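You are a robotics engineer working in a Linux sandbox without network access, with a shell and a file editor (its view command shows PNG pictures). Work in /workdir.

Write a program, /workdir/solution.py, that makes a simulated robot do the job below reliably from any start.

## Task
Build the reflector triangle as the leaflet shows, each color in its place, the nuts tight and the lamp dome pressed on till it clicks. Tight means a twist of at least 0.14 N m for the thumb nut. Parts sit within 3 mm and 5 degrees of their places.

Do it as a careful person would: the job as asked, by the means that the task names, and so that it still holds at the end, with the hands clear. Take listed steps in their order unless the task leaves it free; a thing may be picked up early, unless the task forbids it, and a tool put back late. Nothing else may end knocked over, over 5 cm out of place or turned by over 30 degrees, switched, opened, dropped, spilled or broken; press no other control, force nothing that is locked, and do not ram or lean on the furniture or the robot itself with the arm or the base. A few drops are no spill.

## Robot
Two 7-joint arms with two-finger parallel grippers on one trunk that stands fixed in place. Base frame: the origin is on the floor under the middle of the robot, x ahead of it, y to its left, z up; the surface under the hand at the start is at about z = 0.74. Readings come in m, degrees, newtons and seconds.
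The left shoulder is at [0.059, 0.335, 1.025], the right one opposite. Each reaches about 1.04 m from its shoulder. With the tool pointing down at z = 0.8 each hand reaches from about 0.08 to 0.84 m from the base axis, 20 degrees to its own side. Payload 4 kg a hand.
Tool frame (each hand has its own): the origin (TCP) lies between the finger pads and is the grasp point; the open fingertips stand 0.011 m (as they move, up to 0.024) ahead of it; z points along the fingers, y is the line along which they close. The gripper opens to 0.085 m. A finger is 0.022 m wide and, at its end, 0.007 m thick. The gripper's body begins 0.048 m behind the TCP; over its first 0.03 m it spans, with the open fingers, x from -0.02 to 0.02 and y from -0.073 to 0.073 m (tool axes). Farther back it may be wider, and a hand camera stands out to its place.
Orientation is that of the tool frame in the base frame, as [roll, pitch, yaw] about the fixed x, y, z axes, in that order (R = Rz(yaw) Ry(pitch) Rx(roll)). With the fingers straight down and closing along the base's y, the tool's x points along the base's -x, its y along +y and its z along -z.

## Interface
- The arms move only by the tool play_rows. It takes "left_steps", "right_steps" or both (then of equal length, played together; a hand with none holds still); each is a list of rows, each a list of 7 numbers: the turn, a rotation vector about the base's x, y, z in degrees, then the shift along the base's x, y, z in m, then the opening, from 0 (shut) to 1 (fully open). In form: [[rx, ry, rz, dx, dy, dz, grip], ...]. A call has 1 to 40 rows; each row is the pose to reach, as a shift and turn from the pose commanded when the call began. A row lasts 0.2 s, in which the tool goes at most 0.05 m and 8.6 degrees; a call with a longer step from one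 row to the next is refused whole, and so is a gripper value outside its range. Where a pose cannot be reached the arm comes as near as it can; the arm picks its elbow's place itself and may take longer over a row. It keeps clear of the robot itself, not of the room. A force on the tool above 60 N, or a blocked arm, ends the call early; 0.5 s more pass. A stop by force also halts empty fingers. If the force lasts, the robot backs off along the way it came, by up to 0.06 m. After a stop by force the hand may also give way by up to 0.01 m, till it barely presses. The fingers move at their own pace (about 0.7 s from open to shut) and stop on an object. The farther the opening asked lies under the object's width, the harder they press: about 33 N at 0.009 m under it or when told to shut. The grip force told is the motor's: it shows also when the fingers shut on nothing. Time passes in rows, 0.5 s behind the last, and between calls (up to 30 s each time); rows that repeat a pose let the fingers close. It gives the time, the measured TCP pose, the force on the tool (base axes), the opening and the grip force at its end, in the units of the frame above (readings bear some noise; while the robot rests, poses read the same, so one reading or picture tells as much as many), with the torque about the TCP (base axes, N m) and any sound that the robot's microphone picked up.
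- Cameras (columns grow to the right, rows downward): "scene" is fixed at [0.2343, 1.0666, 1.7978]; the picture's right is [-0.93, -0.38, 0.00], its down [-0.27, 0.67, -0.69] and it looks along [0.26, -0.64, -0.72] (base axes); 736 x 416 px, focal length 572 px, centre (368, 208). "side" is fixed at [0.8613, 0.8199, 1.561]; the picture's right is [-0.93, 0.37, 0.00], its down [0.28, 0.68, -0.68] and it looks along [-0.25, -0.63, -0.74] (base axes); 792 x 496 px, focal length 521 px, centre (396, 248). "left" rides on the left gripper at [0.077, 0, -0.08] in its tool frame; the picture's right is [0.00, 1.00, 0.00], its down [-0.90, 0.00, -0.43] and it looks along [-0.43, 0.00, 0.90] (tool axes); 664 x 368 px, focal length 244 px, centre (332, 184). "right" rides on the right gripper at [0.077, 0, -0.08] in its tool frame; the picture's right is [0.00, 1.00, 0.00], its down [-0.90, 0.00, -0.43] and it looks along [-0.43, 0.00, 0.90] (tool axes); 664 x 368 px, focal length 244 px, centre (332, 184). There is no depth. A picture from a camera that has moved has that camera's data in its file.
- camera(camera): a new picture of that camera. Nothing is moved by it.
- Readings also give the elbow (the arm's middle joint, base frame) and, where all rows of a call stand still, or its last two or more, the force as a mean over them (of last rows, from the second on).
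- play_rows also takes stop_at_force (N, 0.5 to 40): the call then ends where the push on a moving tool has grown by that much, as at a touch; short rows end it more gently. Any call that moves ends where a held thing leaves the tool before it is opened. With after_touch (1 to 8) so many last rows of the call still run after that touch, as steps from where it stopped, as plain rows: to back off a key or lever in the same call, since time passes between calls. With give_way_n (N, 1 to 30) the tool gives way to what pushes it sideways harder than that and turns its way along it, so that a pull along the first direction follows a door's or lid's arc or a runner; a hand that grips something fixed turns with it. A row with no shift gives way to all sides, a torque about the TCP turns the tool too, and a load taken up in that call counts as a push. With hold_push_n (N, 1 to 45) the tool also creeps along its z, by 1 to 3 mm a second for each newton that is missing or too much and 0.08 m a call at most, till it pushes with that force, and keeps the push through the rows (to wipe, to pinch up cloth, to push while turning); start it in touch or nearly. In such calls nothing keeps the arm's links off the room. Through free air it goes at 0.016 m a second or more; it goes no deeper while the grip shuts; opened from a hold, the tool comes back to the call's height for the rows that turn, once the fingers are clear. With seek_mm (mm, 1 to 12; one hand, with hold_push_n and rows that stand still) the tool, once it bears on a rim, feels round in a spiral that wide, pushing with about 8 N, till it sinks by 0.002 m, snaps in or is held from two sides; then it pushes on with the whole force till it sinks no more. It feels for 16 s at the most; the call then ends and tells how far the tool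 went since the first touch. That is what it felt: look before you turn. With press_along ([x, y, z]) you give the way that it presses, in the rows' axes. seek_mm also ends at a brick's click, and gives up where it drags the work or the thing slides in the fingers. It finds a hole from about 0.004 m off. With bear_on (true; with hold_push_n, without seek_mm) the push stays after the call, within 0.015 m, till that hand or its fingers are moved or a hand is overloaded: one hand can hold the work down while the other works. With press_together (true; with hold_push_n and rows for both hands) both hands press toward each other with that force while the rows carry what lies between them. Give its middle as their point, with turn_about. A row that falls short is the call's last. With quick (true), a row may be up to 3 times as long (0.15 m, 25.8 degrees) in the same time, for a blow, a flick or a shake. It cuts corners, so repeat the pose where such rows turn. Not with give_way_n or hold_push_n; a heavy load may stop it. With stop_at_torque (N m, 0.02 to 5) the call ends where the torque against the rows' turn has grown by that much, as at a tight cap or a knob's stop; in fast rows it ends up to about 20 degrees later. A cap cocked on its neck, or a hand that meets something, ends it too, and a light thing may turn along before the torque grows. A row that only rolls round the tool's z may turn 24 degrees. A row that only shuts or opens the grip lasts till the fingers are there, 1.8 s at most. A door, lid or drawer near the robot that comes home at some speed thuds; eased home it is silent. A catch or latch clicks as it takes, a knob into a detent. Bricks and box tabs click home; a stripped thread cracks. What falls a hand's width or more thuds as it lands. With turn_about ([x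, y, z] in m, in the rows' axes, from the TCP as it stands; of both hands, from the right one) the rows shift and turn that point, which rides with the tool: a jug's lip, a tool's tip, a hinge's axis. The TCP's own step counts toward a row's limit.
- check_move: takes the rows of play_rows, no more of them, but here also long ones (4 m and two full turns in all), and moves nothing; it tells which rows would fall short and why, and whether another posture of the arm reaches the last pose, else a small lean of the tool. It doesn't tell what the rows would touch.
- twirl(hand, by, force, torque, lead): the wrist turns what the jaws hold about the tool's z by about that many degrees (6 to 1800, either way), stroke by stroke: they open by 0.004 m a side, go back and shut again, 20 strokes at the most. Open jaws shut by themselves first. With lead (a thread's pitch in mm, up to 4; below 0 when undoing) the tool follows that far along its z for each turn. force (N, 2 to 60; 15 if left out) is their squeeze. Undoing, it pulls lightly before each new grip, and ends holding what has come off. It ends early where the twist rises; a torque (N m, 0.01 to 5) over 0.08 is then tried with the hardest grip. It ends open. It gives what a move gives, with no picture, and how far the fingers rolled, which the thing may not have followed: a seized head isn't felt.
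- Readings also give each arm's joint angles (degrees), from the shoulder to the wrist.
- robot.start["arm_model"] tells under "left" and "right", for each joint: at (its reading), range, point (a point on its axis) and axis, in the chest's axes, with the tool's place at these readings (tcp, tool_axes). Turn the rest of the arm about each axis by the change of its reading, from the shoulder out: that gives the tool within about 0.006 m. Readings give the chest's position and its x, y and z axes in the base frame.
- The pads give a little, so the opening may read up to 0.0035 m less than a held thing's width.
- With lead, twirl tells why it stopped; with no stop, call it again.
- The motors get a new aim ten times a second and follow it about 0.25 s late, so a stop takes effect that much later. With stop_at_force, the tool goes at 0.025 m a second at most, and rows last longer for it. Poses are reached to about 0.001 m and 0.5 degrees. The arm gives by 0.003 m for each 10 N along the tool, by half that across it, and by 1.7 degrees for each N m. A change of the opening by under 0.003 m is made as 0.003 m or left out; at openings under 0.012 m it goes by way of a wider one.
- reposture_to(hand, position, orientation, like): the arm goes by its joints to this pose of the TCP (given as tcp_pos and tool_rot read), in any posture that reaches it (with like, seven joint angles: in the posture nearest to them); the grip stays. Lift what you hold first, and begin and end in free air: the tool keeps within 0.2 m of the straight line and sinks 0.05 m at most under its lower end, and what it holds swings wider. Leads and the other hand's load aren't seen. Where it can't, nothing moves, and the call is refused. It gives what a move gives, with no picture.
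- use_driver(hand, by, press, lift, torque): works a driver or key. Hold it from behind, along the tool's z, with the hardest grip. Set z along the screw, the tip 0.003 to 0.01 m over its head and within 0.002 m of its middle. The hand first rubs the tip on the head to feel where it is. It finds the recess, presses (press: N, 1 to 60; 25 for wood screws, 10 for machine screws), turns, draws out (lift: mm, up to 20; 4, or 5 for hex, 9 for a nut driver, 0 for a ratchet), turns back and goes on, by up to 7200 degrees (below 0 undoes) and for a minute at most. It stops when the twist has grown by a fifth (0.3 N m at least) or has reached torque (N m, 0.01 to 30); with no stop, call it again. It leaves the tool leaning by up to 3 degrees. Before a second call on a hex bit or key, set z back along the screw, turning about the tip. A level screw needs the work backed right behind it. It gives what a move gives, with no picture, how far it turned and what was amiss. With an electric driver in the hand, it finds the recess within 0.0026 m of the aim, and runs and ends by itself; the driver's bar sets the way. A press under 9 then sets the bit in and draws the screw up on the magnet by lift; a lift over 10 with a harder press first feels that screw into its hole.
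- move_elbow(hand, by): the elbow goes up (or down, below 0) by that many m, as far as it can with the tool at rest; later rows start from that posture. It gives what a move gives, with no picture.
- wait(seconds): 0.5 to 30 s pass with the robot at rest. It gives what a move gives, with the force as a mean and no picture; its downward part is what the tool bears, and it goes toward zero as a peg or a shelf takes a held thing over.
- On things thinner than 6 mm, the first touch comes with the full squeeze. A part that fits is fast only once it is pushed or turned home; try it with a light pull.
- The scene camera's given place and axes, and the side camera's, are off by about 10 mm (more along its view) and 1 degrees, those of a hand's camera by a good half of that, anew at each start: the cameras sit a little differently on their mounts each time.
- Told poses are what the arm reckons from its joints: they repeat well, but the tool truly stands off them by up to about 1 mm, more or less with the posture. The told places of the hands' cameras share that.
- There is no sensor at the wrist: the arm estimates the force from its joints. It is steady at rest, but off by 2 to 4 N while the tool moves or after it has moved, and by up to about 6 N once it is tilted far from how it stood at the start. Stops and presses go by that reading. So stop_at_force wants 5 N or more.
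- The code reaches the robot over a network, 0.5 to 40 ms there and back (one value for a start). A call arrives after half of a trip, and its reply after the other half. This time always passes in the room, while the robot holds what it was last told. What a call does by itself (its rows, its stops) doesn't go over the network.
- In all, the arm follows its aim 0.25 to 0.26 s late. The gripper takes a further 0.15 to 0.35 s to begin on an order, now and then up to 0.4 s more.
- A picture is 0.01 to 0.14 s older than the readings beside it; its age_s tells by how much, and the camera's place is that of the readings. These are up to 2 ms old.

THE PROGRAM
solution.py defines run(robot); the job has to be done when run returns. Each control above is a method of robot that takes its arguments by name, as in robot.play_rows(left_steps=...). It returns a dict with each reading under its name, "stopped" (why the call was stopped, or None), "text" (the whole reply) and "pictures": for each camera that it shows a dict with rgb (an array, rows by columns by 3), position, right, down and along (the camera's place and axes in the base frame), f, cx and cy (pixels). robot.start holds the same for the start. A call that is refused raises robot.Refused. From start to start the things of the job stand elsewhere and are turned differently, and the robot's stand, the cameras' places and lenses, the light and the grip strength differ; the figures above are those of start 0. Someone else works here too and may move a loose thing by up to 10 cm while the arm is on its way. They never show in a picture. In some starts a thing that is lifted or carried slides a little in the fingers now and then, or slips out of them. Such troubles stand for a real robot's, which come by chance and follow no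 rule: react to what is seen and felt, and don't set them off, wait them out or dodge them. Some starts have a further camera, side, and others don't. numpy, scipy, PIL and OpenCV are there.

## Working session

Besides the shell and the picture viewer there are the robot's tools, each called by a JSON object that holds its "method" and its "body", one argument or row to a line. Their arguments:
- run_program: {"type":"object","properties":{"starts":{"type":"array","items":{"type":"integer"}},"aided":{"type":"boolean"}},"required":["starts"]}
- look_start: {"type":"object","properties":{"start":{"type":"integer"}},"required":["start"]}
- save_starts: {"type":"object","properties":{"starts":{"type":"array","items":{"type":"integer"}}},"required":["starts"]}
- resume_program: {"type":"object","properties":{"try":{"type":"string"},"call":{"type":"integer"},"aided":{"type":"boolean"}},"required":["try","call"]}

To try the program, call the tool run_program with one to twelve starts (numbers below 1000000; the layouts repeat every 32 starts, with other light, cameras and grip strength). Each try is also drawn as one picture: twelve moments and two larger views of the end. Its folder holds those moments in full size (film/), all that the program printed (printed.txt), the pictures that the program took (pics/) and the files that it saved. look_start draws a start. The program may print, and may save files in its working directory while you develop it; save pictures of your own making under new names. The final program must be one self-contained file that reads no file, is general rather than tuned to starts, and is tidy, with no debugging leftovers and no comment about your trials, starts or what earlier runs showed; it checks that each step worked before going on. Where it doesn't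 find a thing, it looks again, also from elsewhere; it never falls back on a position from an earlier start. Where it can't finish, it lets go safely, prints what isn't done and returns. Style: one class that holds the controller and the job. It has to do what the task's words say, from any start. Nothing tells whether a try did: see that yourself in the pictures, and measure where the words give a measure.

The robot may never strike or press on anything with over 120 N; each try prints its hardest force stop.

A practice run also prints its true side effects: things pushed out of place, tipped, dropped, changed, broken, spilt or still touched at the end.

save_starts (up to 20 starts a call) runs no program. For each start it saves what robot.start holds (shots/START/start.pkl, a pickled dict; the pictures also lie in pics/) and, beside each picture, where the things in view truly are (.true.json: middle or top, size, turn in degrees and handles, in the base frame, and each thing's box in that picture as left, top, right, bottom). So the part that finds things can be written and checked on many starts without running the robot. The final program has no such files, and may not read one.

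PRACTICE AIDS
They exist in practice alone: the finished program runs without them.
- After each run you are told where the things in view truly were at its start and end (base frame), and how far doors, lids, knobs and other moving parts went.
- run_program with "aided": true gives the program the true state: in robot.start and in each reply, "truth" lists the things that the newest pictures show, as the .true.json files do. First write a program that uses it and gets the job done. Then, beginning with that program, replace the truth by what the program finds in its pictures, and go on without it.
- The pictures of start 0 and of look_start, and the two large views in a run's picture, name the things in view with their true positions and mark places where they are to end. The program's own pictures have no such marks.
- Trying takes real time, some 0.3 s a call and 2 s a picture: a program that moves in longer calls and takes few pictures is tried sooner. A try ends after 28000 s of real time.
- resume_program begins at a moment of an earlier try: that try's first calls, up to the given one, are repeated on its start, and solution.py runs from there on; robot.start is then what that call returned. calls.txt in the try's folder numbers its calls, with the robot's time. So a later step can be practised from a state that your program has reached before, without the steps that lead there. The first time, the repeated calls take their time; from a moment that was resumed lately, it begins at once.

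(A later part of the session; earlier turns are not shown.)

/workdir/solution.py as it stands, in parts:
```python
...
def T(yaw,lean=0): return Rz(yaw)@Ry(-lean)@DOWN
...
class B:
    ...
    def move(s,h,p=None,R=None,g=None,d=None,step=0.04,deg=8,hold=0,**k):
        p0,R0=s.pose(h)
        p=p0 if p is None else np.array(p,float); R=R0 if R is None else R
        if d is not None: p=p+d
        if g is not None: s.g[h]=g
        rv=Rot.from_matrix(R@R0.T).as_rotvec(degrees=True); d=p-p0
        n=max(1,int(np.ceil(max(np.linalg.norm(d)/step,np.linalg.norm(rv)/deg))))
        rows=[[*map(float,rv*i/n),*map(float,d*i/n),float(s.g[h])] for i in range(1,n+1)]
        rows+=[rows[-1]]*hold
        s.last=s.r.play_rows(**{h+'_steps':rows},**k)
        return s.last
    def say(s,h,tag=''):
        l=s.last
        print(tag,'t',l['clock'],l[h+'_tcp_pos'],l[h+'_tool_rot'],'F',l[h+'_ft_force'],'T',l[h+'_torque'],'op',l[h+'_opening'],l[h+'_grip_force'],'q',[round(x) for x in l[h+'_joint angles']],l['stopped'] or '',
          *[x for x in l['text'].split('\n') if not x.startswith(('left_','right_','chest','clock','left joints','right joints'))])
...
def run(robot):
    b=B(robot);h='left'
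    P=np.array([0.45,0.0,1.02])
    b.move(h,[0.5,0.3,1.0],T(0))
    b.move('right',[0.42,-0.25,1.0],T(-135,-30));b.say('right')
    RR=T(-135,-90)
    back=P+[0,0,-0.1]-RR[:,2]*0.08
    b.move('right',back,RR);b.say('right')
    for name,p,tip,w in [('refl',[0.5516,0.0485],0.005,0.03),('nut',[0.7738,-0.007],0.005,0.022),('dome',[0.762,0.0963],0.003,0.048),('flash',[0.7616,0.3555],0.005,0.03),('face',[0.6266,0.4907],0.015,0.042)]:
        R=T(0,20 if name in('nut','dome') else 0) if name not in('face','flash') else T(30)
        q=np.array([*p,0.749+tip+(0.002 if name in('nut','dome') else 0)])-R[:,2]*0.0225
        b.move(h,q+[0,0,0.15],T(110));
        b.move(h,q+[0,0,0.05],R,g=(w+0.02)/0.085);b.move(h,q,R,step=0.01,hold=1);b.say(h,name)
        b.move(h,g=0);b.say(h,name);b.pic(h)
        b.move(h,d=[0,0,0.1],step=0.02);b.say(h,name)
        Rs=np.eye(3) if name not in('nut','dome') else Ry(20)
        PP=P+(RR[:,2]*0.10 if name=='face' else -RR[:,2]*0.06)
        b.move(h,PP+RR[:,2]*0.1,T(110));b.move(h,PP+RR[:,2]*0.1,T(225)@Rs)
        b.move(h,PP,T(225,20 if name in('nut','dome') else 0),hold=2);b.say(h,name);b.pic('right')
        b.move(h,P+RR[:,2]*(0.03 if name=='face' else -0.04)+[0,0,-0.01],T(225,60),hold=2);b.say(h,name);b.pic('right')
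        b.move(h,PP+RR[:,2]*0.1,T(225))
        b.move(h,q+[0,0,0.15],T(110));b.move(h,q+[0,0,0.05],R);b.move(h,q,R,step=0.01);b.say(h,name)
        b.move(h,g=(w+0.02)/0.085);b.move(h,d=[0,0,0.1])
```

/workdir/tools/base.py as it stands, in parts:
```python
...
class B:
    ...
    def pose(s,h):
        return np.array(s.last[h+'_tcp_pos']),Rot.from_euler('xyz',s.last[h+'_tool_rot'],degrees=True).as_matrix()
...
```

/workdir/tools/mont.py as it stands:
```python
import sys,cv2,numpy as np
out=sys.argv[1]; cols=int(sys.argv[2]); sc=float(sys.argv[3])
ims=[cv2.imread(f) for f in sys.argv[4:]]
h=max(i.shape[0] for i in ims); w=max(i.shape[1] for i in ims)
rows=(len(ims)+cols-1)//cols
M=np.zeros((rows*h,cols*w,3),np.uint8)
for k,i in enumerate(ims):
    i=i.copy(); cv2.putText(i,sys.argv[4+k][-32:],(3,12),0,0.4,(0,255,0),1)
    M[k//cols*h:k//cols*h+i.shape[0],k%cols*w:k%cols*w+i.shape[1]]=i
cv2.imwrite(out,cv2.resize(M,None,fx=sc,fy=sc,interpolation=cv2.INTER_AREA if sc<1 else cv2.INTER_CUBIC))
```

{"method": "run_program", "body": {
  "starts": [0],
  "aided": true
}}

```text
start 0: the program ran to its end; ended at 184 s after 93 calls; force stops 0; side effects: none; picture: runs/005_start0/film.png
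truly, at the start (base frame, m): back plate middle [0.656, 0.22, 0.764], turned -90.0 degrees; white round reflector middle [0.622, -0.019, 0.758], turned -90.0 degrees; red round reflector middle [0.552, 0.048, 0.758], turned -90.0 degrees; yellow round reflector middle [0.708, -0.025, 0.758], turned -154.0 degrees; red round reflector middle [0.59, -0.184, 0.758], turned 158.0 degrees; white round reflector middle [0.378, -0.23, 0.749], turned 11.0 degrees; red round reflector middle [0.79, -0.178, 0.758], turned -141.0 degrees; yellow round reflector middle [0.552, -0.019, 0.758], turned -90.0 degrees; red round reflector middle [0.622, 0.048, 0.758], turned -90.0 degrees; white round reflector middle [0.692, 0.048, 0.758], turned -90.0 degrees; red round reflector middle [0.552, -0.086, 0.758], turned -90.0 degrees; yellow round reflector middle [0.622, -0.086, 0.758], turned -90.0 degrees; red round reflector middle [0.715, -0.175, 0.758], turned 5.0 degrees; flasher unit middle [0.762, 0.355, 0.758], turned -90.0 degrees; orange face plate middle [0.656, 0.49, 0.765], turned -90.0 degrees; thumb nut middle [0.775, -0.007, 0.757], turned 119.0 degrees
truly, at the end (base frame, m): back plate middle [0.656, 0.22, 0.764], turned -90.0 degrees; white round reflector middle [0.622, -0.019, 0.758], turned -90.0 degrees; red round reflector middle [0.426, 0.034, 0.749], turned -31.0 degrees; yellow round reflector middle [0.708, -0.025, 0.758], turned -154.0 degrees; red round reflector middle [0.59, -0.184, 0.758], turned 158.0 degrees; white round reflector middle [0.378, -0.23, 0.749], turned 11.0 degrees; red round reflector middle [0.79, -0.178, 0.758], turned -141.0 degrees; yellow round reflector middle [0.552, -0.019, 0.758], turned -90.0 degrees; red round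 reflector middle [0.622, 0.048, 0.758], turned -90.0 degrees; white round reflector middle [0.692, 0.048, 0.758], turned -90.0 degrees; red round reflector middle [0.552, -0.086, 0.758], turned -90.0 degrees; yellow round reflector middle [0.622, -0.086, 0.758], turned -90.0 degrees; red round reflector middle [0.715, -0.175, 0.758], turned 5.0 degrees; flasher unit middle [0.762, 0.355, 0.758], turned -89.0 degrees; orange face plate middle [0.655, 0.488, 0.765], turned -95.0 degrees; thumb nut middle [0.774, -0.007, 0.757], turned 107.0 degrees
 20.1, -180.0] F [-0.8, -1.3, 1.3] T [0.06, -0.28, 0.23] op 0.0488 33.0 q [20, 61, -4, 61, 17, 41, 148] 
dome t 90.8 [0.7548, 0.0961, 0.8748] [179.7, 20.0, -179.9] F [-0.9, -2.2, -0.9] T [0.19, -0.44, 0.01] op 0.0488 33.0 q [20, 54, -5, 56, 15, 52, 151] 
dome t 99.7 [0.407, -0.0417, 1.0199] [180.0, 20.0, 45.2] F [0.3, -0.5, 1.4] T [0.09, 0.01, 0.0] op 0.0488 32.8 q [56, 33, 36, 75, -37, 87, -63] 
dome t 101.8 [0.4222, -0.0279, 1.0093] [179.3, 60.0, 44.3] F [-3.4, -1.4, 0.4] T [-0.1, -0.18, 0.05] op 0.0488 32.6 q [29, 47, 24, 74, -62, 106, -44] 
dome t 113.3 [0.7547, 0.0959, 0.775] [179.7, 19.8, 179.9] F [-1.3, -2.3, 2.4] T [0.21, -0.26, 0.09] op 0.0488 33.3 q [24, 61, 5, 61, 4, 40, 155] 
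flash t 123.6 [0.7618, 0.3555, 0.7767] [-179.8, -0.1, -150.0] F [0.7, -0.7, 1.5] T [0.11, 0.06, -0.02] op 0.0504 0.0 q [0, 71, 10, 34, -10, 76, 156] 
flash t 124.9 [0.7619, 0.3557, 0.7776] [179.8, 0.1, -150.0] F [-0.3, -0.9, 3.1] T [0.17, -0.1, -0.05] op 0.0308 32.8 q [0, 71, 10, 33, -10, 76, 155] 
flash t 126.5 [0.7613, 0.3562, 0.8763] [179.9, 0.0, -149.9] F [-0.9, -1.1, -2.0] T [0.13, -0.19, -0.13] op 0.0308 32.9 q [0, 67, 10, 24, -9, 90, 154] 
flash t 135.2 [0.4075, -0.0421, 1.02] [-179.9, 0.0, 44.9] F [-0.7, -0.7, 0.2] T [-0.06, -0.14, -0.18] op 0.0308 32.4 q [78, 36, 58, 74, -30, 85, -68] 
flash t 138.4 [0.421, -0.0288, 1.01] [-179.8, 59.8, 45.3] F [-1.7, -0.6, 0.9] T [0.03, -0.05, 0.11] op 0.0308 33.2 q [31, 47, 27, 74, -63, 108, -43] 
flash t 148.4 [0.7619, 0.355, 0.7776] [180.0, 0.2, -149.9] F [-0.2, -0.6, 2.8] T [0.07, -0.29, 0.07] op 0.0308 32.9 q [0, 71, 7, 34, -6, 76, 154] 
face t 157.8 [0.6269, 0.491, 0.7862] [179.9, 0.0, -149.8] F [-0.3, -0.7, -0.1] T [0.03, -0.18, 0.04] op 0.0624 0.0 q [-17, 53, -3, 73, 3, 54, 164] 
face t 159.8 [0.6272, 0.4909, 0.7872] [180.0, 0.4, -149.8] F [-0.7, -0.5, 1.9] T [-0.2, -0.29, -0.08] op 0.0428 32.7 q [-17, 52, -3, 74, 3, 54, 164] 
face t 161.3 [0.6263, 0.4909, 0.8863] [180.0, 0.4, -149.8] F [-0.1, -0.6, -2.6] T [-0.04, -0.09, -0.05] op 0.0428 32.3 q [-18, 45, -4, 68, 3, 66, 164] 
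face t 168.9 [0.5203, 0.0703, 1.0209] [-179.8, 0.1, 45.0] F [-0.3, -1.2, -1.1] T [0.24, -0.14, -0.03] op 0.0428 32.2 q [51, 35, 40, 69, -22, 84, -58] 
face t 171.4 [0.4715, 0.0215, 1.0099] [179.7, 60.0, 44.8] F [-1.1, -0.6, -1.4] T [-0.02, 0.13, 0.01] op 0.0428 32.2 q [18, 51, 15, 64, -56, 109, -47] 
face t 181.3 [0.6268, 0.4906, 0.7892] [180.0, -0.1, -150.2] F [-1.5, -1.4, 3.7] T [0.21, -0.33, 0.04] op 0.0428 32.2 q [-22, 53, -11, 73, 11, 55, 159]
```

```bash
cd /workdir; d=$(ls -d runs/* | tail -1); echo $d; cut -c1-230 $d/printed.txt | head -22; ls $d/pics | grep png | xargs
```

```text
runs/005_start0
 t 5.7 [0.4196, -0.2504, 1.0003] [-179.9, -29.8, 44.8] F [0.7, 0.0, 1.6] T [0.01, 0.39, 0.28] op 0.0852 0.0 q [-38, 0, -30, 124, -36, 42, 76] 
 t 8.4 [0.4114, -0.1861, 0.9729] [179.8, -49.9, 45.1] F [0.0, -1.4, 1.2] T [0.11, 0.26, 0.29] op 0.0852 0.1 q [-62, 10, -60, 145, -101, 28, 144]  right hand out of reach, approached as far as the arm can: row 3 (row 3: joint 4 at 
refl t 16.7 [0.5518, 0.0479, 0.7764] [-179.9, 0.0, -180.0] F [1.0, -0.5, 1.4] T [0.19, 0.02, -0.07] op 0.0504 0.2 q [11, 57, -37, 78, 37, 57, 124] 
refl t 18.0 [0.5521, 0.0474, 0.778] [-179.9, 0.1, -180.0] F [0.3, -1.9, 2.1] T [0.26, -0.1, -0.12] op 0.0292 33.0 q [11, 57, -37, 78, 37, 57, 124] 
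refl t 19.7 [0.5517, 0.0484, 0.8768] [-179.9, 0.0, -180.0] F [-0.9, -0.9, -1.5] T [-0.1, -0.32, -0.04] op 0.0292 32.7 q [10, 50, -41, 73, 32, 68, 128] 
refl t 28.0 [0.4075, -0.0415, 1.0201] [179.9, 0.0, 44.9] F [-0.6, -0.2, -1.5] T [0.1, -0.24, -0.15] op 0.0 24.8 q [50, 28, 6, 74, -3, 78, -89] 
refl t 30.5 [0.4217, -0.0289, 1.0102] [179.9, 60.3, 44.6] F [-2.0, -2.0, 0.3] T [0.05, 0.1, -0.08] op 0.0 25.6 q [12, 47, -9, 73, -46, 93, -54] 
refl t 41.0 [0.5517, 0.0483, 0.7769] [179.9, -0.1, 179.9] F [-0.7, -1.9, 1.8] T [0.08, -0.28, 0.04] op 0.0 25.4 q [10, 58, -39, 78, 39, 58, 123] 
nut t 51.0 [0.7661, -0.0073, 0.7773] [-179.9, 19.9, 179.9] F [-0.8, -0.7, 0.7] T [-0.02, -0.13, 0.08] op 0.042 0.1 q [22, 71, -24, 40, 38, 57, 135] 
nut t 52.1 [0.766, -0.0072, 0.7771] [-180.0, 19.9, 179.9] F [-1.0, -1.0, 0.7] T [0.01, -0.16, 0.08] op 0.022 32.9 q [22, 71, -24, 40, 38, 57, 135] 
nut t 53.6 [0.7658, -0.0069, 0.876] [-180.0, 19.8, 179.9] F [-1.0, 0.0, -0.6] T [0.06, -0.27, 0.02] op 0.022 32.3 q [23, 66, -25, 34, 36, 68, 140] 
nut t 62.6 [0.4085, -0.0425, 1.0198] [-179.7, 20.1, 45.0] F [-0.4, -0.4, 0.8] T [-0.02, -0.1, -0.11] op 0.022 32.9 q [37, 30, 4, 74, -22, 81, -74] 
nut t 64.6 [0.4211, -0.028, 1.0102] [179.9, 60.0, 45.4] F [-1.9, -0.7, 0.9] T [0.16, -0.11, -0.01] op 0.022 32.8 q [14, 46, -6, 74, -47, 94, -53] 
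nut t 79.0 [0.7656, -0.0069, 0.7778] [180.0, 19.9, 180.0] F [-2.2, -0.9, -0.3] T [0.16, -0.41, 0.18] op 0.0216 33.0 q [29, 69, -1, 41, 13, 53, 145] 
dome t 87.6 [0.7549, 0.0964, 0.7748] [179.7, 20.1, -180.0] F [-1.1, -1.4, 1.5] T [0.08, -0.33, 0.25] op 0.0684 0.1 q [20, 61, -4, 61, 17, 41, 148] 
dome t 89.2 [0.7549, 0.0966, 0.7749] [179.7, 20.1, -180.0] F [-0.8, -1.3, 1.3] T [0.06, -0.28, 0.23] op 0.0488 33.0 q [20, 61, -4, 61, 17, 41, 148] 
dome t 90.8 [0.7548, 0.0961, 0.8748] [179.7, 20.0, -179.9] F [-0.9, -2.2, -0.9] T [0.19, -0.44, 0.01] op 0.0488 33.0 q [20, 54, -5, 56, 15, 52, 151] 
dome t 99.7 [0.407, -0.0417, 1.0199] [180.0, 20.0, 45.2] F [0.3, -0.5, 1.4] T [0.09, 0.01, 0.0] op 0.0488 32.8 q [56, 33, 36, 75, -37, 87, -63] 
dome t 101.8 [0.4222, -0.0279, 1.0093] [179.3, 60.0, 44.3] F [-3.4, -1.4, 0.4] T [-0.1, -0.18, 0.05] op 0.0488 32.6 q [29, 47, 24, 74, -62, 106, -44] 
dome t 113.3 [0.7547, 0.0959, 0.775] [179.7, 19.8, 179.9] F [-1.3, -2.3, 2.4] T [0.21, -0.26, 0.09] op 0.0488 33.3 q [24, 61, 5, 61, 4, 40, 155] 
flash t 123.6 [0.7618, 0.3555, 0.7767] [-179.8, -0.1, -150.0] F [0.7, -0.7, 1.5] T [0.11, 0.06, -0.02] op 0.0504 0.0 q [0, 71, 10, 34, -10, 76, 156] 
flash t 124.9 [0.7619, 0.3557, 0.7776] [179.8, 0.1, -150.0] F [-0.3, -0.9, 3.1] T [0.17, -0.1, -0.05] op 0.0308 32.8 q [0, 71, 10, 33, -10, 76, 155] 
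000_left.png 000_right.png 000_scene.png 000_side.png 011_left.png 018_right.png 020_right.png 034_left.png 041_right.png 043_right.png 057_left.png 064_right.png 066_right.png 080_left.png 087_right.png 089_right.png 103_left.png 109_right.png 111_right.png
```

```bash
cd /workdir; python3 tools/mont.py tmp/m.png 3 1 runs/005_start0/pics/{011_left,034_left,057_left,041_right,064_right,087_right,043_right,066_right,111_right}.png; sed -n 8,14p runs/005_start0/calls.txt
```

```text
8 18.0 s camera
9 19.7 s play_rows
10 22.9 s play_rows
11 26.4 s play_rows
12 28.0 s play_rows
13 28.0 s camera
14 30.5 s play_rows
```

View /workdir/tmp/m.png

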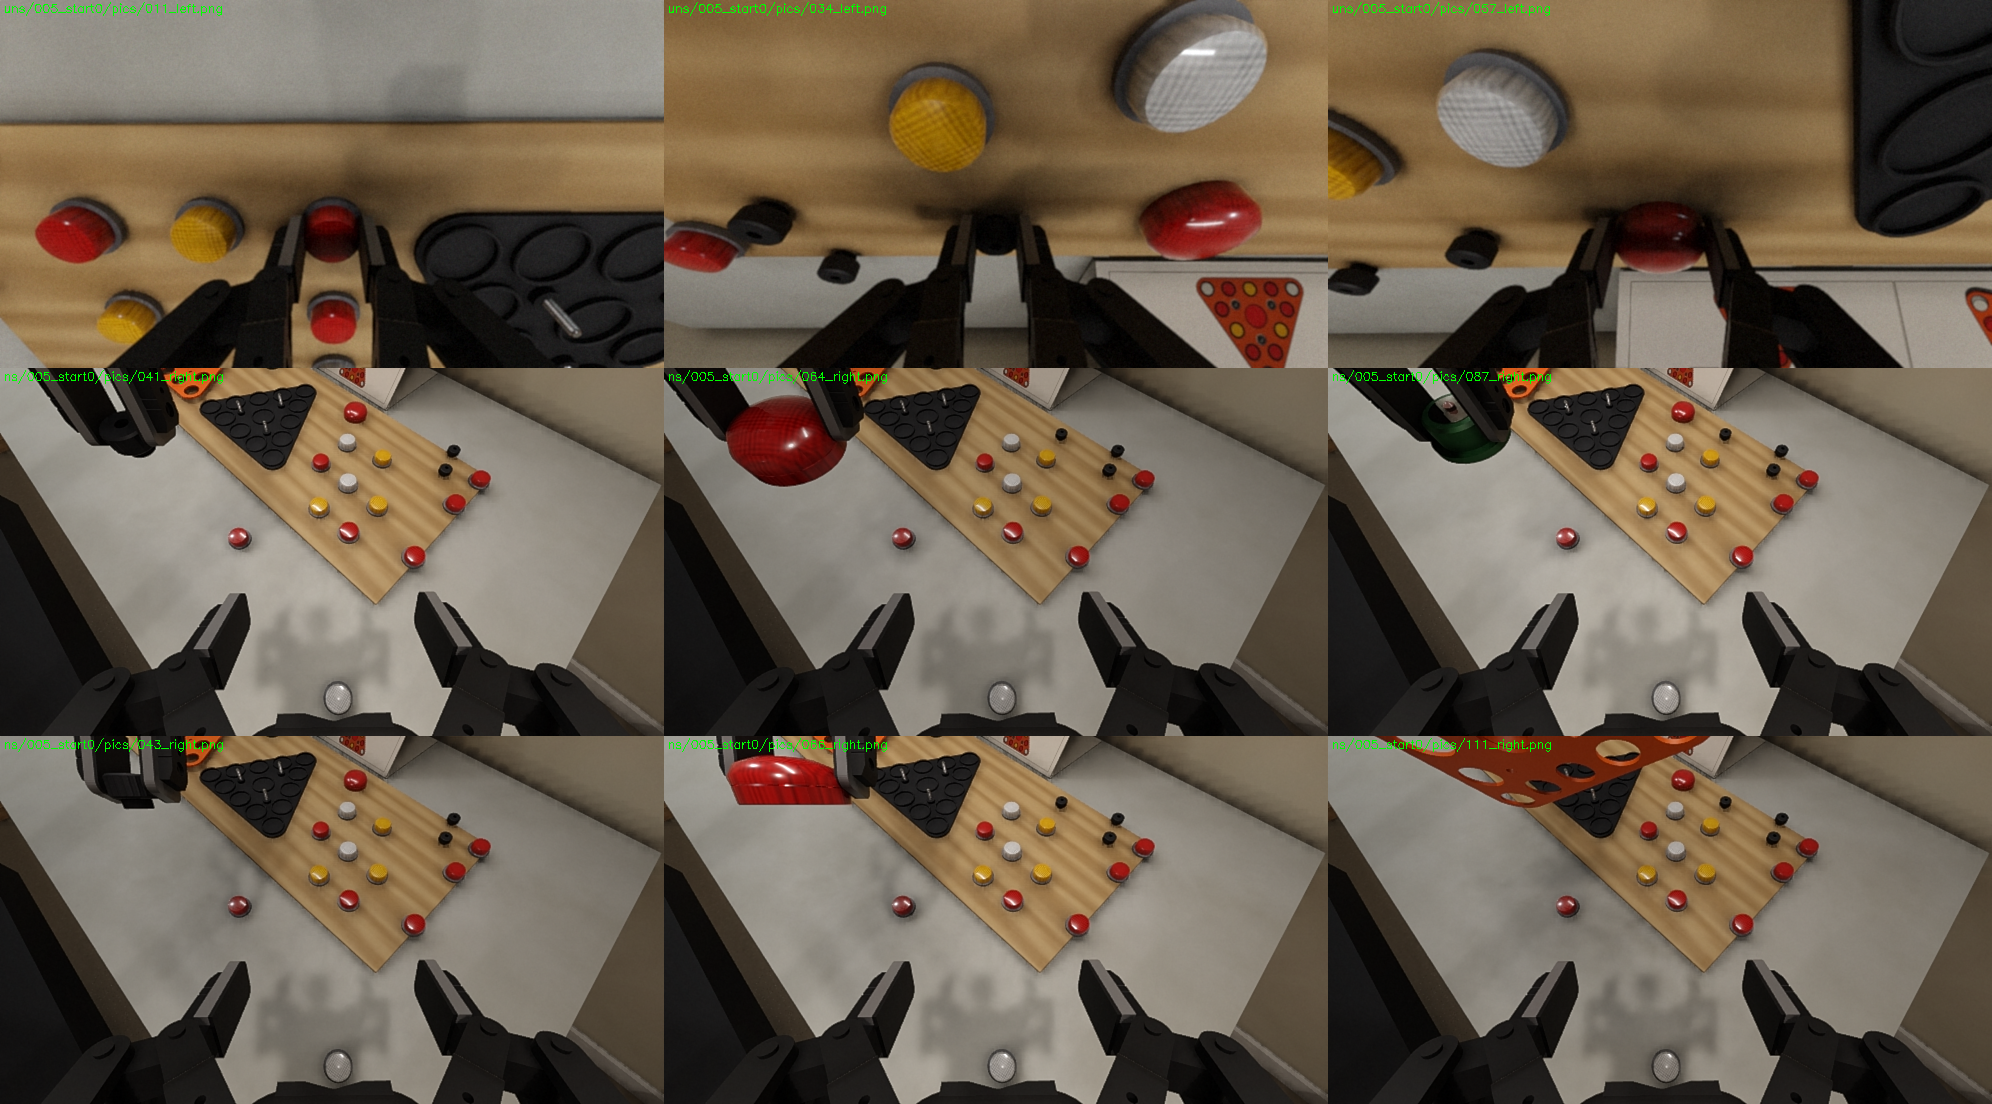

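```bash
cd /workdir
python3 - <<'E'
s=open('solution.py').read()
s=s.replace("P=np.array([0.45,0.0,1.02])","P=np.array([0.58,0.14,1.02])")
s=s.replace("b.move('right',[0.42,-0.25,1.0],T(-135,-30));b.say('right')","b.move('right',[0.52,-0.2,1.0],T(-135,-30));b.say('right')")
s=s.replace("    b.move('right',back,RR);b.say('right')\n","")
s=s.replace("        b.move(h,PP,T(225,20","        b.move('right',back,RR);b.say('right')\n        b.move(h,PP,T(225,20")
s=s.replace("        b.move(h,PP+RR[:,2]*0.1,T(225))\n","        b.move(h,PP+RR[:,2]*0.1,T(225));b.move('right',[0.52,-0.25,1.0],T(-135,-30))\n")
s=s.replace("P+[0,0,-0.1]-RR[:,2]*0.08","P+[0,0,-0.095]-RR[:,2]*0.07")
s=s.replace("        return s.last\n","        x=[x for x in s.last['text'].split('\\n') if not x.startswith(('left_','right_','chest','clock','left joints','right joints'))]\n        if x: s.say(h,'!!')\n        return s.last\n")
s=s.replace(",('face',[0.6266,0.4907],0.015,0.042)","")
open('solution.py','w').write(s)
E
```

```text
(no output)
```

{"method": "run_program", "body": {
  "starts": [0],
  "aided": true
}}

```text
start 0: the program ran to its end; ended at 175 s after 82 calls; force stops 0; side effects: none; picture: runs/006_start0/film.png
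truly, at the start (base frame, m): back plate middle [0.656, 0.22, 0.764], turned -90.0 degrees; white round reflector middle [0.622, -0.019, 0.758], turned -90.0 degrees; red round reflector middle [0.552, 0.048, 0.758], turned -90.0 degrees; yellow round reflector middle [0.708, -0.025, 0.758], turned -154.0 degrees; red round reflector middle [0.59, -0.184, 0.758], turned 158.0 degrees; white round reflector middle [0.378, -0.23, 0.749], turned 11.0 degrees; red round reflector middle [0.79, -0.178, 0.758], turned -141.0 degrees; yellow round reflector middle [0.552, -0.019, 0.758], turned -90.0 degrees; red round reflector middle [0.622, 0.048, 0.758], turned -90.0 degrees; white round reflector middle [0.692, 0.048, 0.758], turned -90.0 degrees; red round reflector middle [0.552, -0.086, 0.758], turned -90.0 degrees; yellow round reflector middle [0.622, -0.086, 0.758], turned -90.0 degrees; red round reflector middle [0.715, -0.175, 0.758], turned 5.0 degrees; flasher unit middle [0.762, 0.355, 0.758], turned -90.0 degrees; orange face plate middle [0.656, 0.49, 0.765], turned -90.0 degrees; thumb nut middle [0.775, -0.007, 0.757], turned 119.0 degrees
truly, at the end (base frame, m): back plate middle [0.656, 0.22, 0.764], turned -90.0 degrees; white round reflector middle [0.622, -0.019, 0.758], turned -90.0 degrees; red round reflector middle [0.527, 0.037, 0.758], turned -89.0 degrees; yellow round reflector middle [0.708, -0.025, 0.758], turned -154.0 degrees; red round reflector middle [0.59, -0.184, 0.758], turned 158.0 degrees; white round reflector middle [0.378, -0.23, 0.749], turned 11.0 degrees; red round reflector middle [0.79, -0.178, 0.758], turned -141.0 degrees; yellow round reflector middle [0.552, -0.019, 0.758], turned -90.0 degrees; red round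 reflector middle [0.622, 0.048, 0.758], turned -90.0 degrees; white round reflector middle [0.692, 0.048, 0.758], turned -90.0 degrees; red round reflector middle [0.552, -0.086, 0.758], turned -90.0 degrees; yellow round reflector middle [0.622, -0.086, 0.758], turned -90.0 degrees; red round reflector middle [0.715, -0.175, 0.758], turned 5.0 degrees; flasher unit middle [0.762, 0.356, 0.758], turned -87.0 degrees; orange face plate middle [0.656, 0.49, 0.765], turned -90.0 degrees; thumb nut middle [0.604, 0.027, 0.76], turned -138.0 degrees
.28] op 0.0488 32.4 q [22, 60, 2, 62, 9, 40, 152] 
dome t 102.2 [0.7548, 0.0963, 0.8746] [-180.0, 20.1, -179.6] F [-1.2, -0.3, -1.2] T [0.11, -0.46, -0.09] op 0.0488 33.0 q [23, 54, 3, 57, 7, 51, 155] 
!! t 105.6 [0.6081, 0.1682, 1.02] [-179.6, -0.2, -69.7] F [0.4, -1.1, -0.4] T [0.12, 0.05, -0.03] op 0.0376 0.1 q [27, 38, 24, 58, -14, 86, 62] stopped in row 14 (left hand): the held thing left the tool; the commanded pose is now the measured one heard: thud stopped in row 14 (left hand): the held thing left the tool; the commanded pose is now the measured one
 t 112.7 [0.5311, 0.0887, 0.9262] [-168.5, -89.8, 33.8] F [1.4, -0.6, 0.7] T [0.05, 0.42, 0.24] op 0.0852 0.0 q [1, 79, -52, 127, 18, -85, 53] 
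dome t 114.8 [0.5376, 0.0972, 1.0204] [-180.0, 19.8, 44.8] F [-0.2, -0.6, 0.3] T [-0.01, -0.03, -0.11] op 0.0 27.0 q [35, 42, 42, 60, -41, 101, -45] 
dome t 117.1 [0.5522, 0.112, 1.0097] [-179.8, 60.0, 45.1] F [-1.5, -2.3, 0.1] T [0.04, -0.16, -0.13] op 0.0 26.5 q [0, 63, -9, 37, -41, 118, -59] 
!! t 126.2 [0.7246, 0.1108, 0.9433] [180.0, -0.3, -48.0] F [-1.3, -2.0, -0.4] T [0.18, -0.32, 0.0] op 0.0 26.4 q [18, 71, -5, 3, 4, 106, 30]  left hand out of reach, approached as far as the arm can: row 13 (row 13: joint 4 at its end (1 is at the shoulder); short by 0.012 m and 7.0 degrees)
dome t 131.7 [0.754, 0.0959, 0.7756] [179.9, 20.0, -179.9] F [-0.6, -2.0, 0.6] T [0.2, -0.25, 0.13] op 0.0 26.4 q [14, 62, -17, 61, 33, 43, 138] 
flash t 142.2 [0.7617, 0.3555, 0.7773] [-179.9, 0.3, -149.9] F [-0.3, -0.9, -0.5] T [0.14, -0.26, -0.12] op 0.05 0.1 q [-6, 71, -15, 34, 14, 76, 147] 
flash t 143.5 [0.7616, 0.3554, 0.7775] [-179.9, 0.3, -149.9] F [-0.5, -1.2, 0.1] T [0.08, -0.26, -0.17] op 0.0308 32.8 q [-6, 71, -15, 34, 14, 76, 147] 
flash t 145.1 [0.7609, 0.3548, 0.8771] [-179.9, 0.2, -150.0] F [0.1, 0.0, -0.1] T [0.04, -0.11, 0.02] op 0.0308 33.1 q [-5, 67, -15, 24, 14, 89, 149] 
 t 154.9 [0.5307, 0.0892, 0.9257] [-177.1, -89.9, 42.1] F [1.2, 0.8, 1.9] T [-0.16, 0.53, 0.08] op 0.0852 0.1 q [2, 78, -50, 127, 18, -86, 51] 
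flash t 156.4 [0.5374, 0.0978, 1.0202] [-179.9, -0.2, 45.3] F [-0.1, -0.6, -0.1] T [0.08, -0.18, 0.04] op 0.0308 32.5 q [38, 32, 23, 69, -12, 81, -62] 
flash t 159.0 [0.5524, 0.1119, 1.0102] [179.7, 60.1, 44.8] F [-2.0, -1.8, 0.7] T [0.09, -0.09, -0.12] op 0.0308 32.8 q [0, 63, -8, 38, -42, 118, -58] 
flash t 172.3 [0.7622, 0.3557, 0.7852] [179.9, 0.3, -149.9] F [-2.7, -0.6, 11.0] T [0.04, -0.14, 0.06] op 0.0304 32.7 q [-6, 71, -17, 33, 16, 77, 147]
```

```bash
cd /workdir; d=$(ls -d runs/* | tail -1); echo $d; grep -E '^(!!|refl)' $d/printed.txt | cut -c1-330 | head -12; ls $d/pics | grep png | xargs; python3 - <<E
import cv2,glob,numpy as np
f=sorted(glob.glob('$d/pics/*_right.png'))[1:]
ims=[cv2.imread(x)[0:170,222:442] for x in f]
M=np.vstack([np.hstack(ims[0::2]),np.hstack(ims[1::2])])
M=(255*(M/255.)**0.6).astype(np.uint8)
cv2.imwrite('tmp/m.png',cv2.resize(M,None,fx=2.2,fy=2.2,interpolation=cv2.INTER_CUBIC))
E
```

```text
runs/006_start0
refl t 14.2 [0.5511, 0.0489, 0.7766] [180.0, -0.3, -179.9] F [-1.1, -1.3, 1.4] T [0.06, -0.35, 0.07] op 0.0504 0.0 q [11, 57, -37, 78, 37, 57, 125] 
refl t 15.9 [0.5517, 0.049, 0.7777] [179.9, 0.1, -179.8] F [0.0, -2.3, 2.5] T [0.11, -0.2, 0.09] op 0.0 23.1 q [11, 57, -37, 78, 37, 57, 124] 
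!! t 16.7 [0.5513, 0.0494, 0.8126] [179.9, 0.1, -179.8] F [0.1, -1.0, -1.7] T [0.19, -0.13, 0.03] op 0.0 24.6 q [10, 54, -38, 77, 35, 60, 125] stopped in row 2 (left hand): the held thing left the tool; the commanded pose is now the measured one stopped in row 2 (left hand): the held thing left the tool; the commanded pose is no
refl t 16.7 [0.5513, 0.0494, 0.8126] [179.9, 0.1, -179.8] F [0.1, -1.0, -1.7] T [0.19, -0.13, 0.03] op 0.0 24.6 q [10, 54, -38, 77, 35, 60, 125] stopped in row 2 (left hand): the held thing left the tool; the commanded pose is now the measured one stopped in row 2 (left hand): the held thing left the tool; the commanded pose is 
refl t 28.9 [0.5376, 0.0977, 1.0199] [180.0, 0.1, 44.8] F [-0.8, 0.5, 1.6] T [-0.28, -0.34, -0.16] op 0.0 24.4 q [30, 32, 8, 68, -4, 80, -67] 
refl t 31.4 [0.5518, 0.1116, 1.0104] [-179.5, 59.7, 45.2] F [-2.5, -1.2, 0.0] T [-0.12, -0.05, -0.2] op 0.0 24.8 q [0, 63, -8, 37, -41, 118, -58] 
refl t 45.5 [0.5518, 0.0478, 0.7778] [179.9, 0.0, -180.0] F [-0.3, -1.1, 3.8] T [0.14, -0.17, -0.06] op 0.0 23.1 q [10, 58, -38, 78, 38, 57, 124] 
!! t 51.0 [0.696, 0.0115, 0.9108] [-179.5, 0.0, -105.4] F [-0.3, -0.4, -0.1] T [-0.12, -0.14, -0.09] op 0.05 0.1 q [26, 74, -24, 1, 24, 104, 78]  left hand out of reach, approached as far as the arm can: row 10 (row 10: joint 4 at its end (1 is at the shoulder); short by 0.01 m and 4.0 degrees)
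!! t 61.5 [0.6088, 0.168, 1.0208] [-179.7, 0.2, -69.9] F [0.5, -0.7, 0.5] T [0.05, -0.05, 0.0] op 0.0 26.9 q [11, 39, -12, 57, 8, 85, 49] stopped in row 14 (left hand): the held thing left the tool; the commanded pose is now the measured one heard: thud stopped in row 14 (left hand): the held thing left the tool; the commanded p
!! t 80.3 [0.7, 0.066, 0.9641] [-180.0, -0.2, -22.4] F [-0.6, -1.5, -0.1] T [0.04, -0.08, 0.07] op 0.0 26.5 q [22, 69, 3, 3, -3, 108, 0]  left hand out of reach, approached as far as the arm can: row 9 (row 9: joint 4 at its end (1 is at the shoulder); short by 0.004 m and 1.0 degrees)
!! t 85.3 [0.7046, 0.0594, 0.9499] [-176.8, 0.4, -38.2] F [-1.2, -0.4, -0.6] T [-0.06, -0.38, -0.05] op 0.0 26.5 q [24, 71, 14, 1, -11, 108, 15]  left hand out of reach, approached as far as the arm can: row 3 (row 3: joint 4 at its end (1 is at the shoulder); short by 0.009 m and 8.0 degrees)
!! t 94.8 [0.7588, 0.0411, 0.8996] [-174.5, 11.3, -127.8] F [-0.9, -2.0, -1.6] T [0.17, -0.42, 0.05] op 0.0424 0.1 q [27, 75, 13, 2, -3, 95, 104]  left hand out of reach, approached as far as the arm can: row 7 (row 7: joint 4 at its end (1 is at the shoulder); short by 0.004 m and 4.0 degrees)
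000_left.png 000_right.png 000_scene.png 000_side.png 009_left.png 017_right.png 019_right.png 035_left.png 043_right.png 045_right.png 061_left.png 069_right.png 071_right.png 087_left.png 095_right.png 097_right.png
```

View /workdir/tmp/m.png

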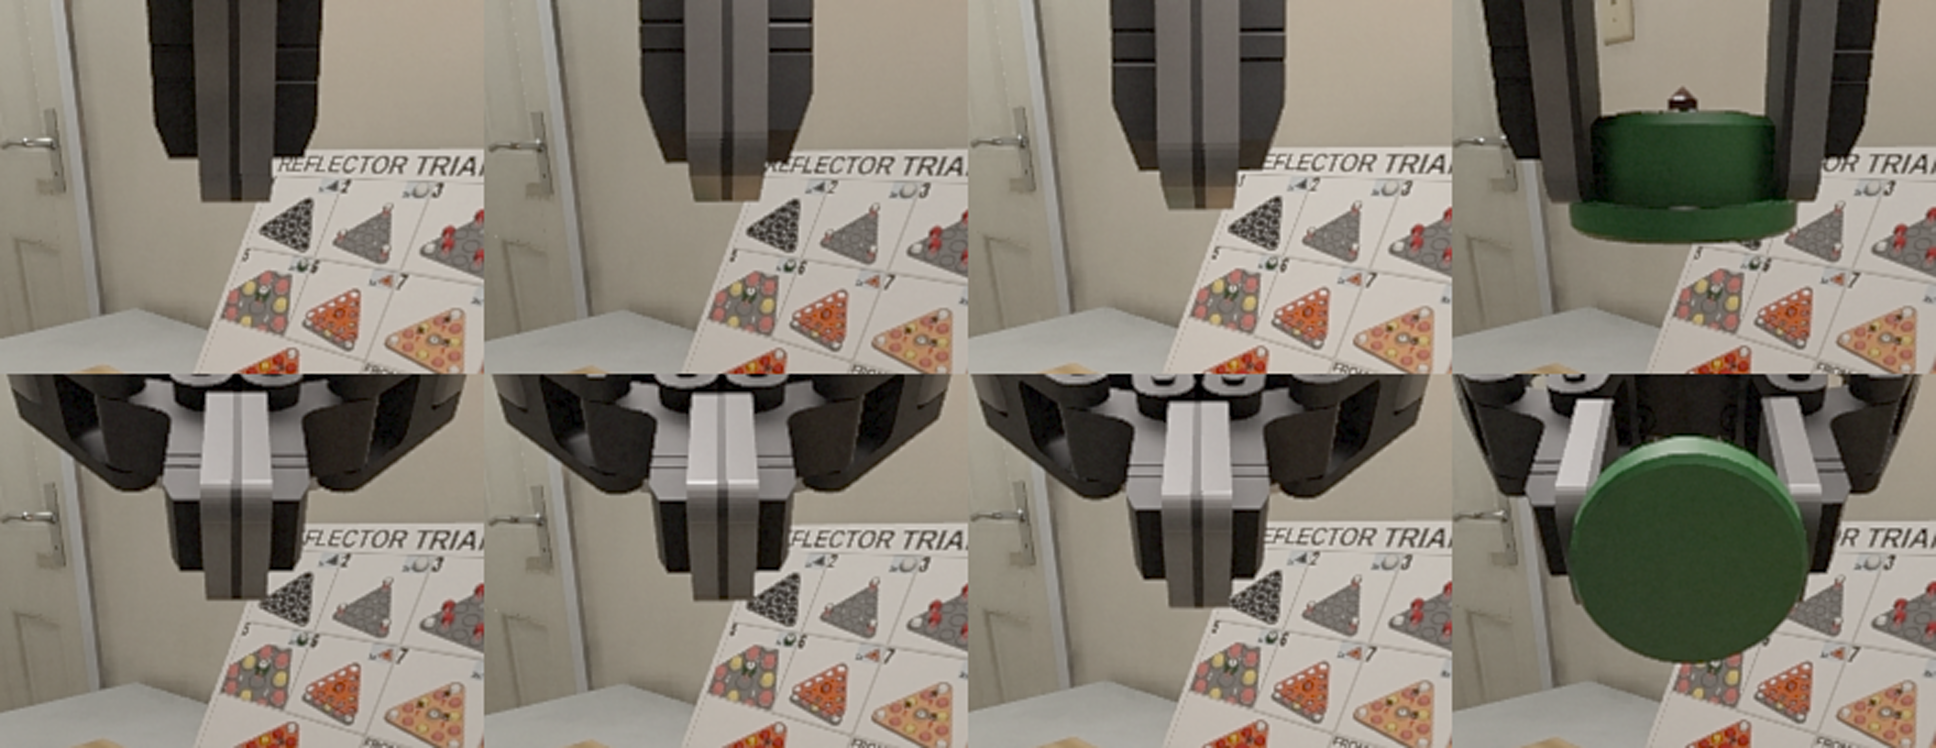

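```bash
cd /workdir
cat tools/base.py > solution.py; cat >> solution.py <<'E'
def run(robot):
    b=B(robot);h='left'
    th=robot.start['truth']
    bp=np.array([t for t in th if t['name']=='back plate'][0]['centre'])
    b.move('right',[0.4,-0.4,1.0])
    def rel(tag):
        p,R=b.pose(h)
        t=min(b.last['truth'],key=lambda t:np.linalg.norm(np.array(t['centre'])-p-R[:,2]*0.02))
        x=[x[:60] for x in b.last['text'].split('\n') if not x.startswith(('left_','right_','chest','clock','left joints','right joints'))]
        print(tag,b.last['clock'],((np.array(t['centre'])-p)@R*1000).round(0).astype(int),t['tilt'],round(b.last[h+'_opening']*1000,1),round(b.last[h+'_grip_force']),*x,end=' | ')
    for off,g,tip in [((-0.104,-0.172),0.027,0.005),((-0.034,-0.172),0,0.005),((-0.104,-0.239),0.027,0.005),((-0.034,-0.239),0,0.005)]:
        R=T(0);q=np.array([bp[0]+off[0],bp[1]+off[1],0.749+tip+0.0228])
        b.move(h,q+[0,0,0.05],R,g=0.05/0.085);b.move(h,q,R,step=0.01,hold=1);print('\nG',g,end=' ');rel('pre')
        b.move(h,g=0.034/0.085)
        b.move(h,g=g/0.085);rel('grip')
        b.move(h,d=[0,0,0.04],step=0.01);rel('lift')
        for k in range(3):
            b.move(h,d=[-0.15,0,0],step=0.03);rel('')
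            b.move(h,d=[0.15,0,0],step=0.03);rel('')
        b.move(h,q+[0,0,0.001],R,step=0.01);b.move(h,g=0.05/0.085);b.move(h,d=[0,0,0.05])
E
```

```text
(no output)
```

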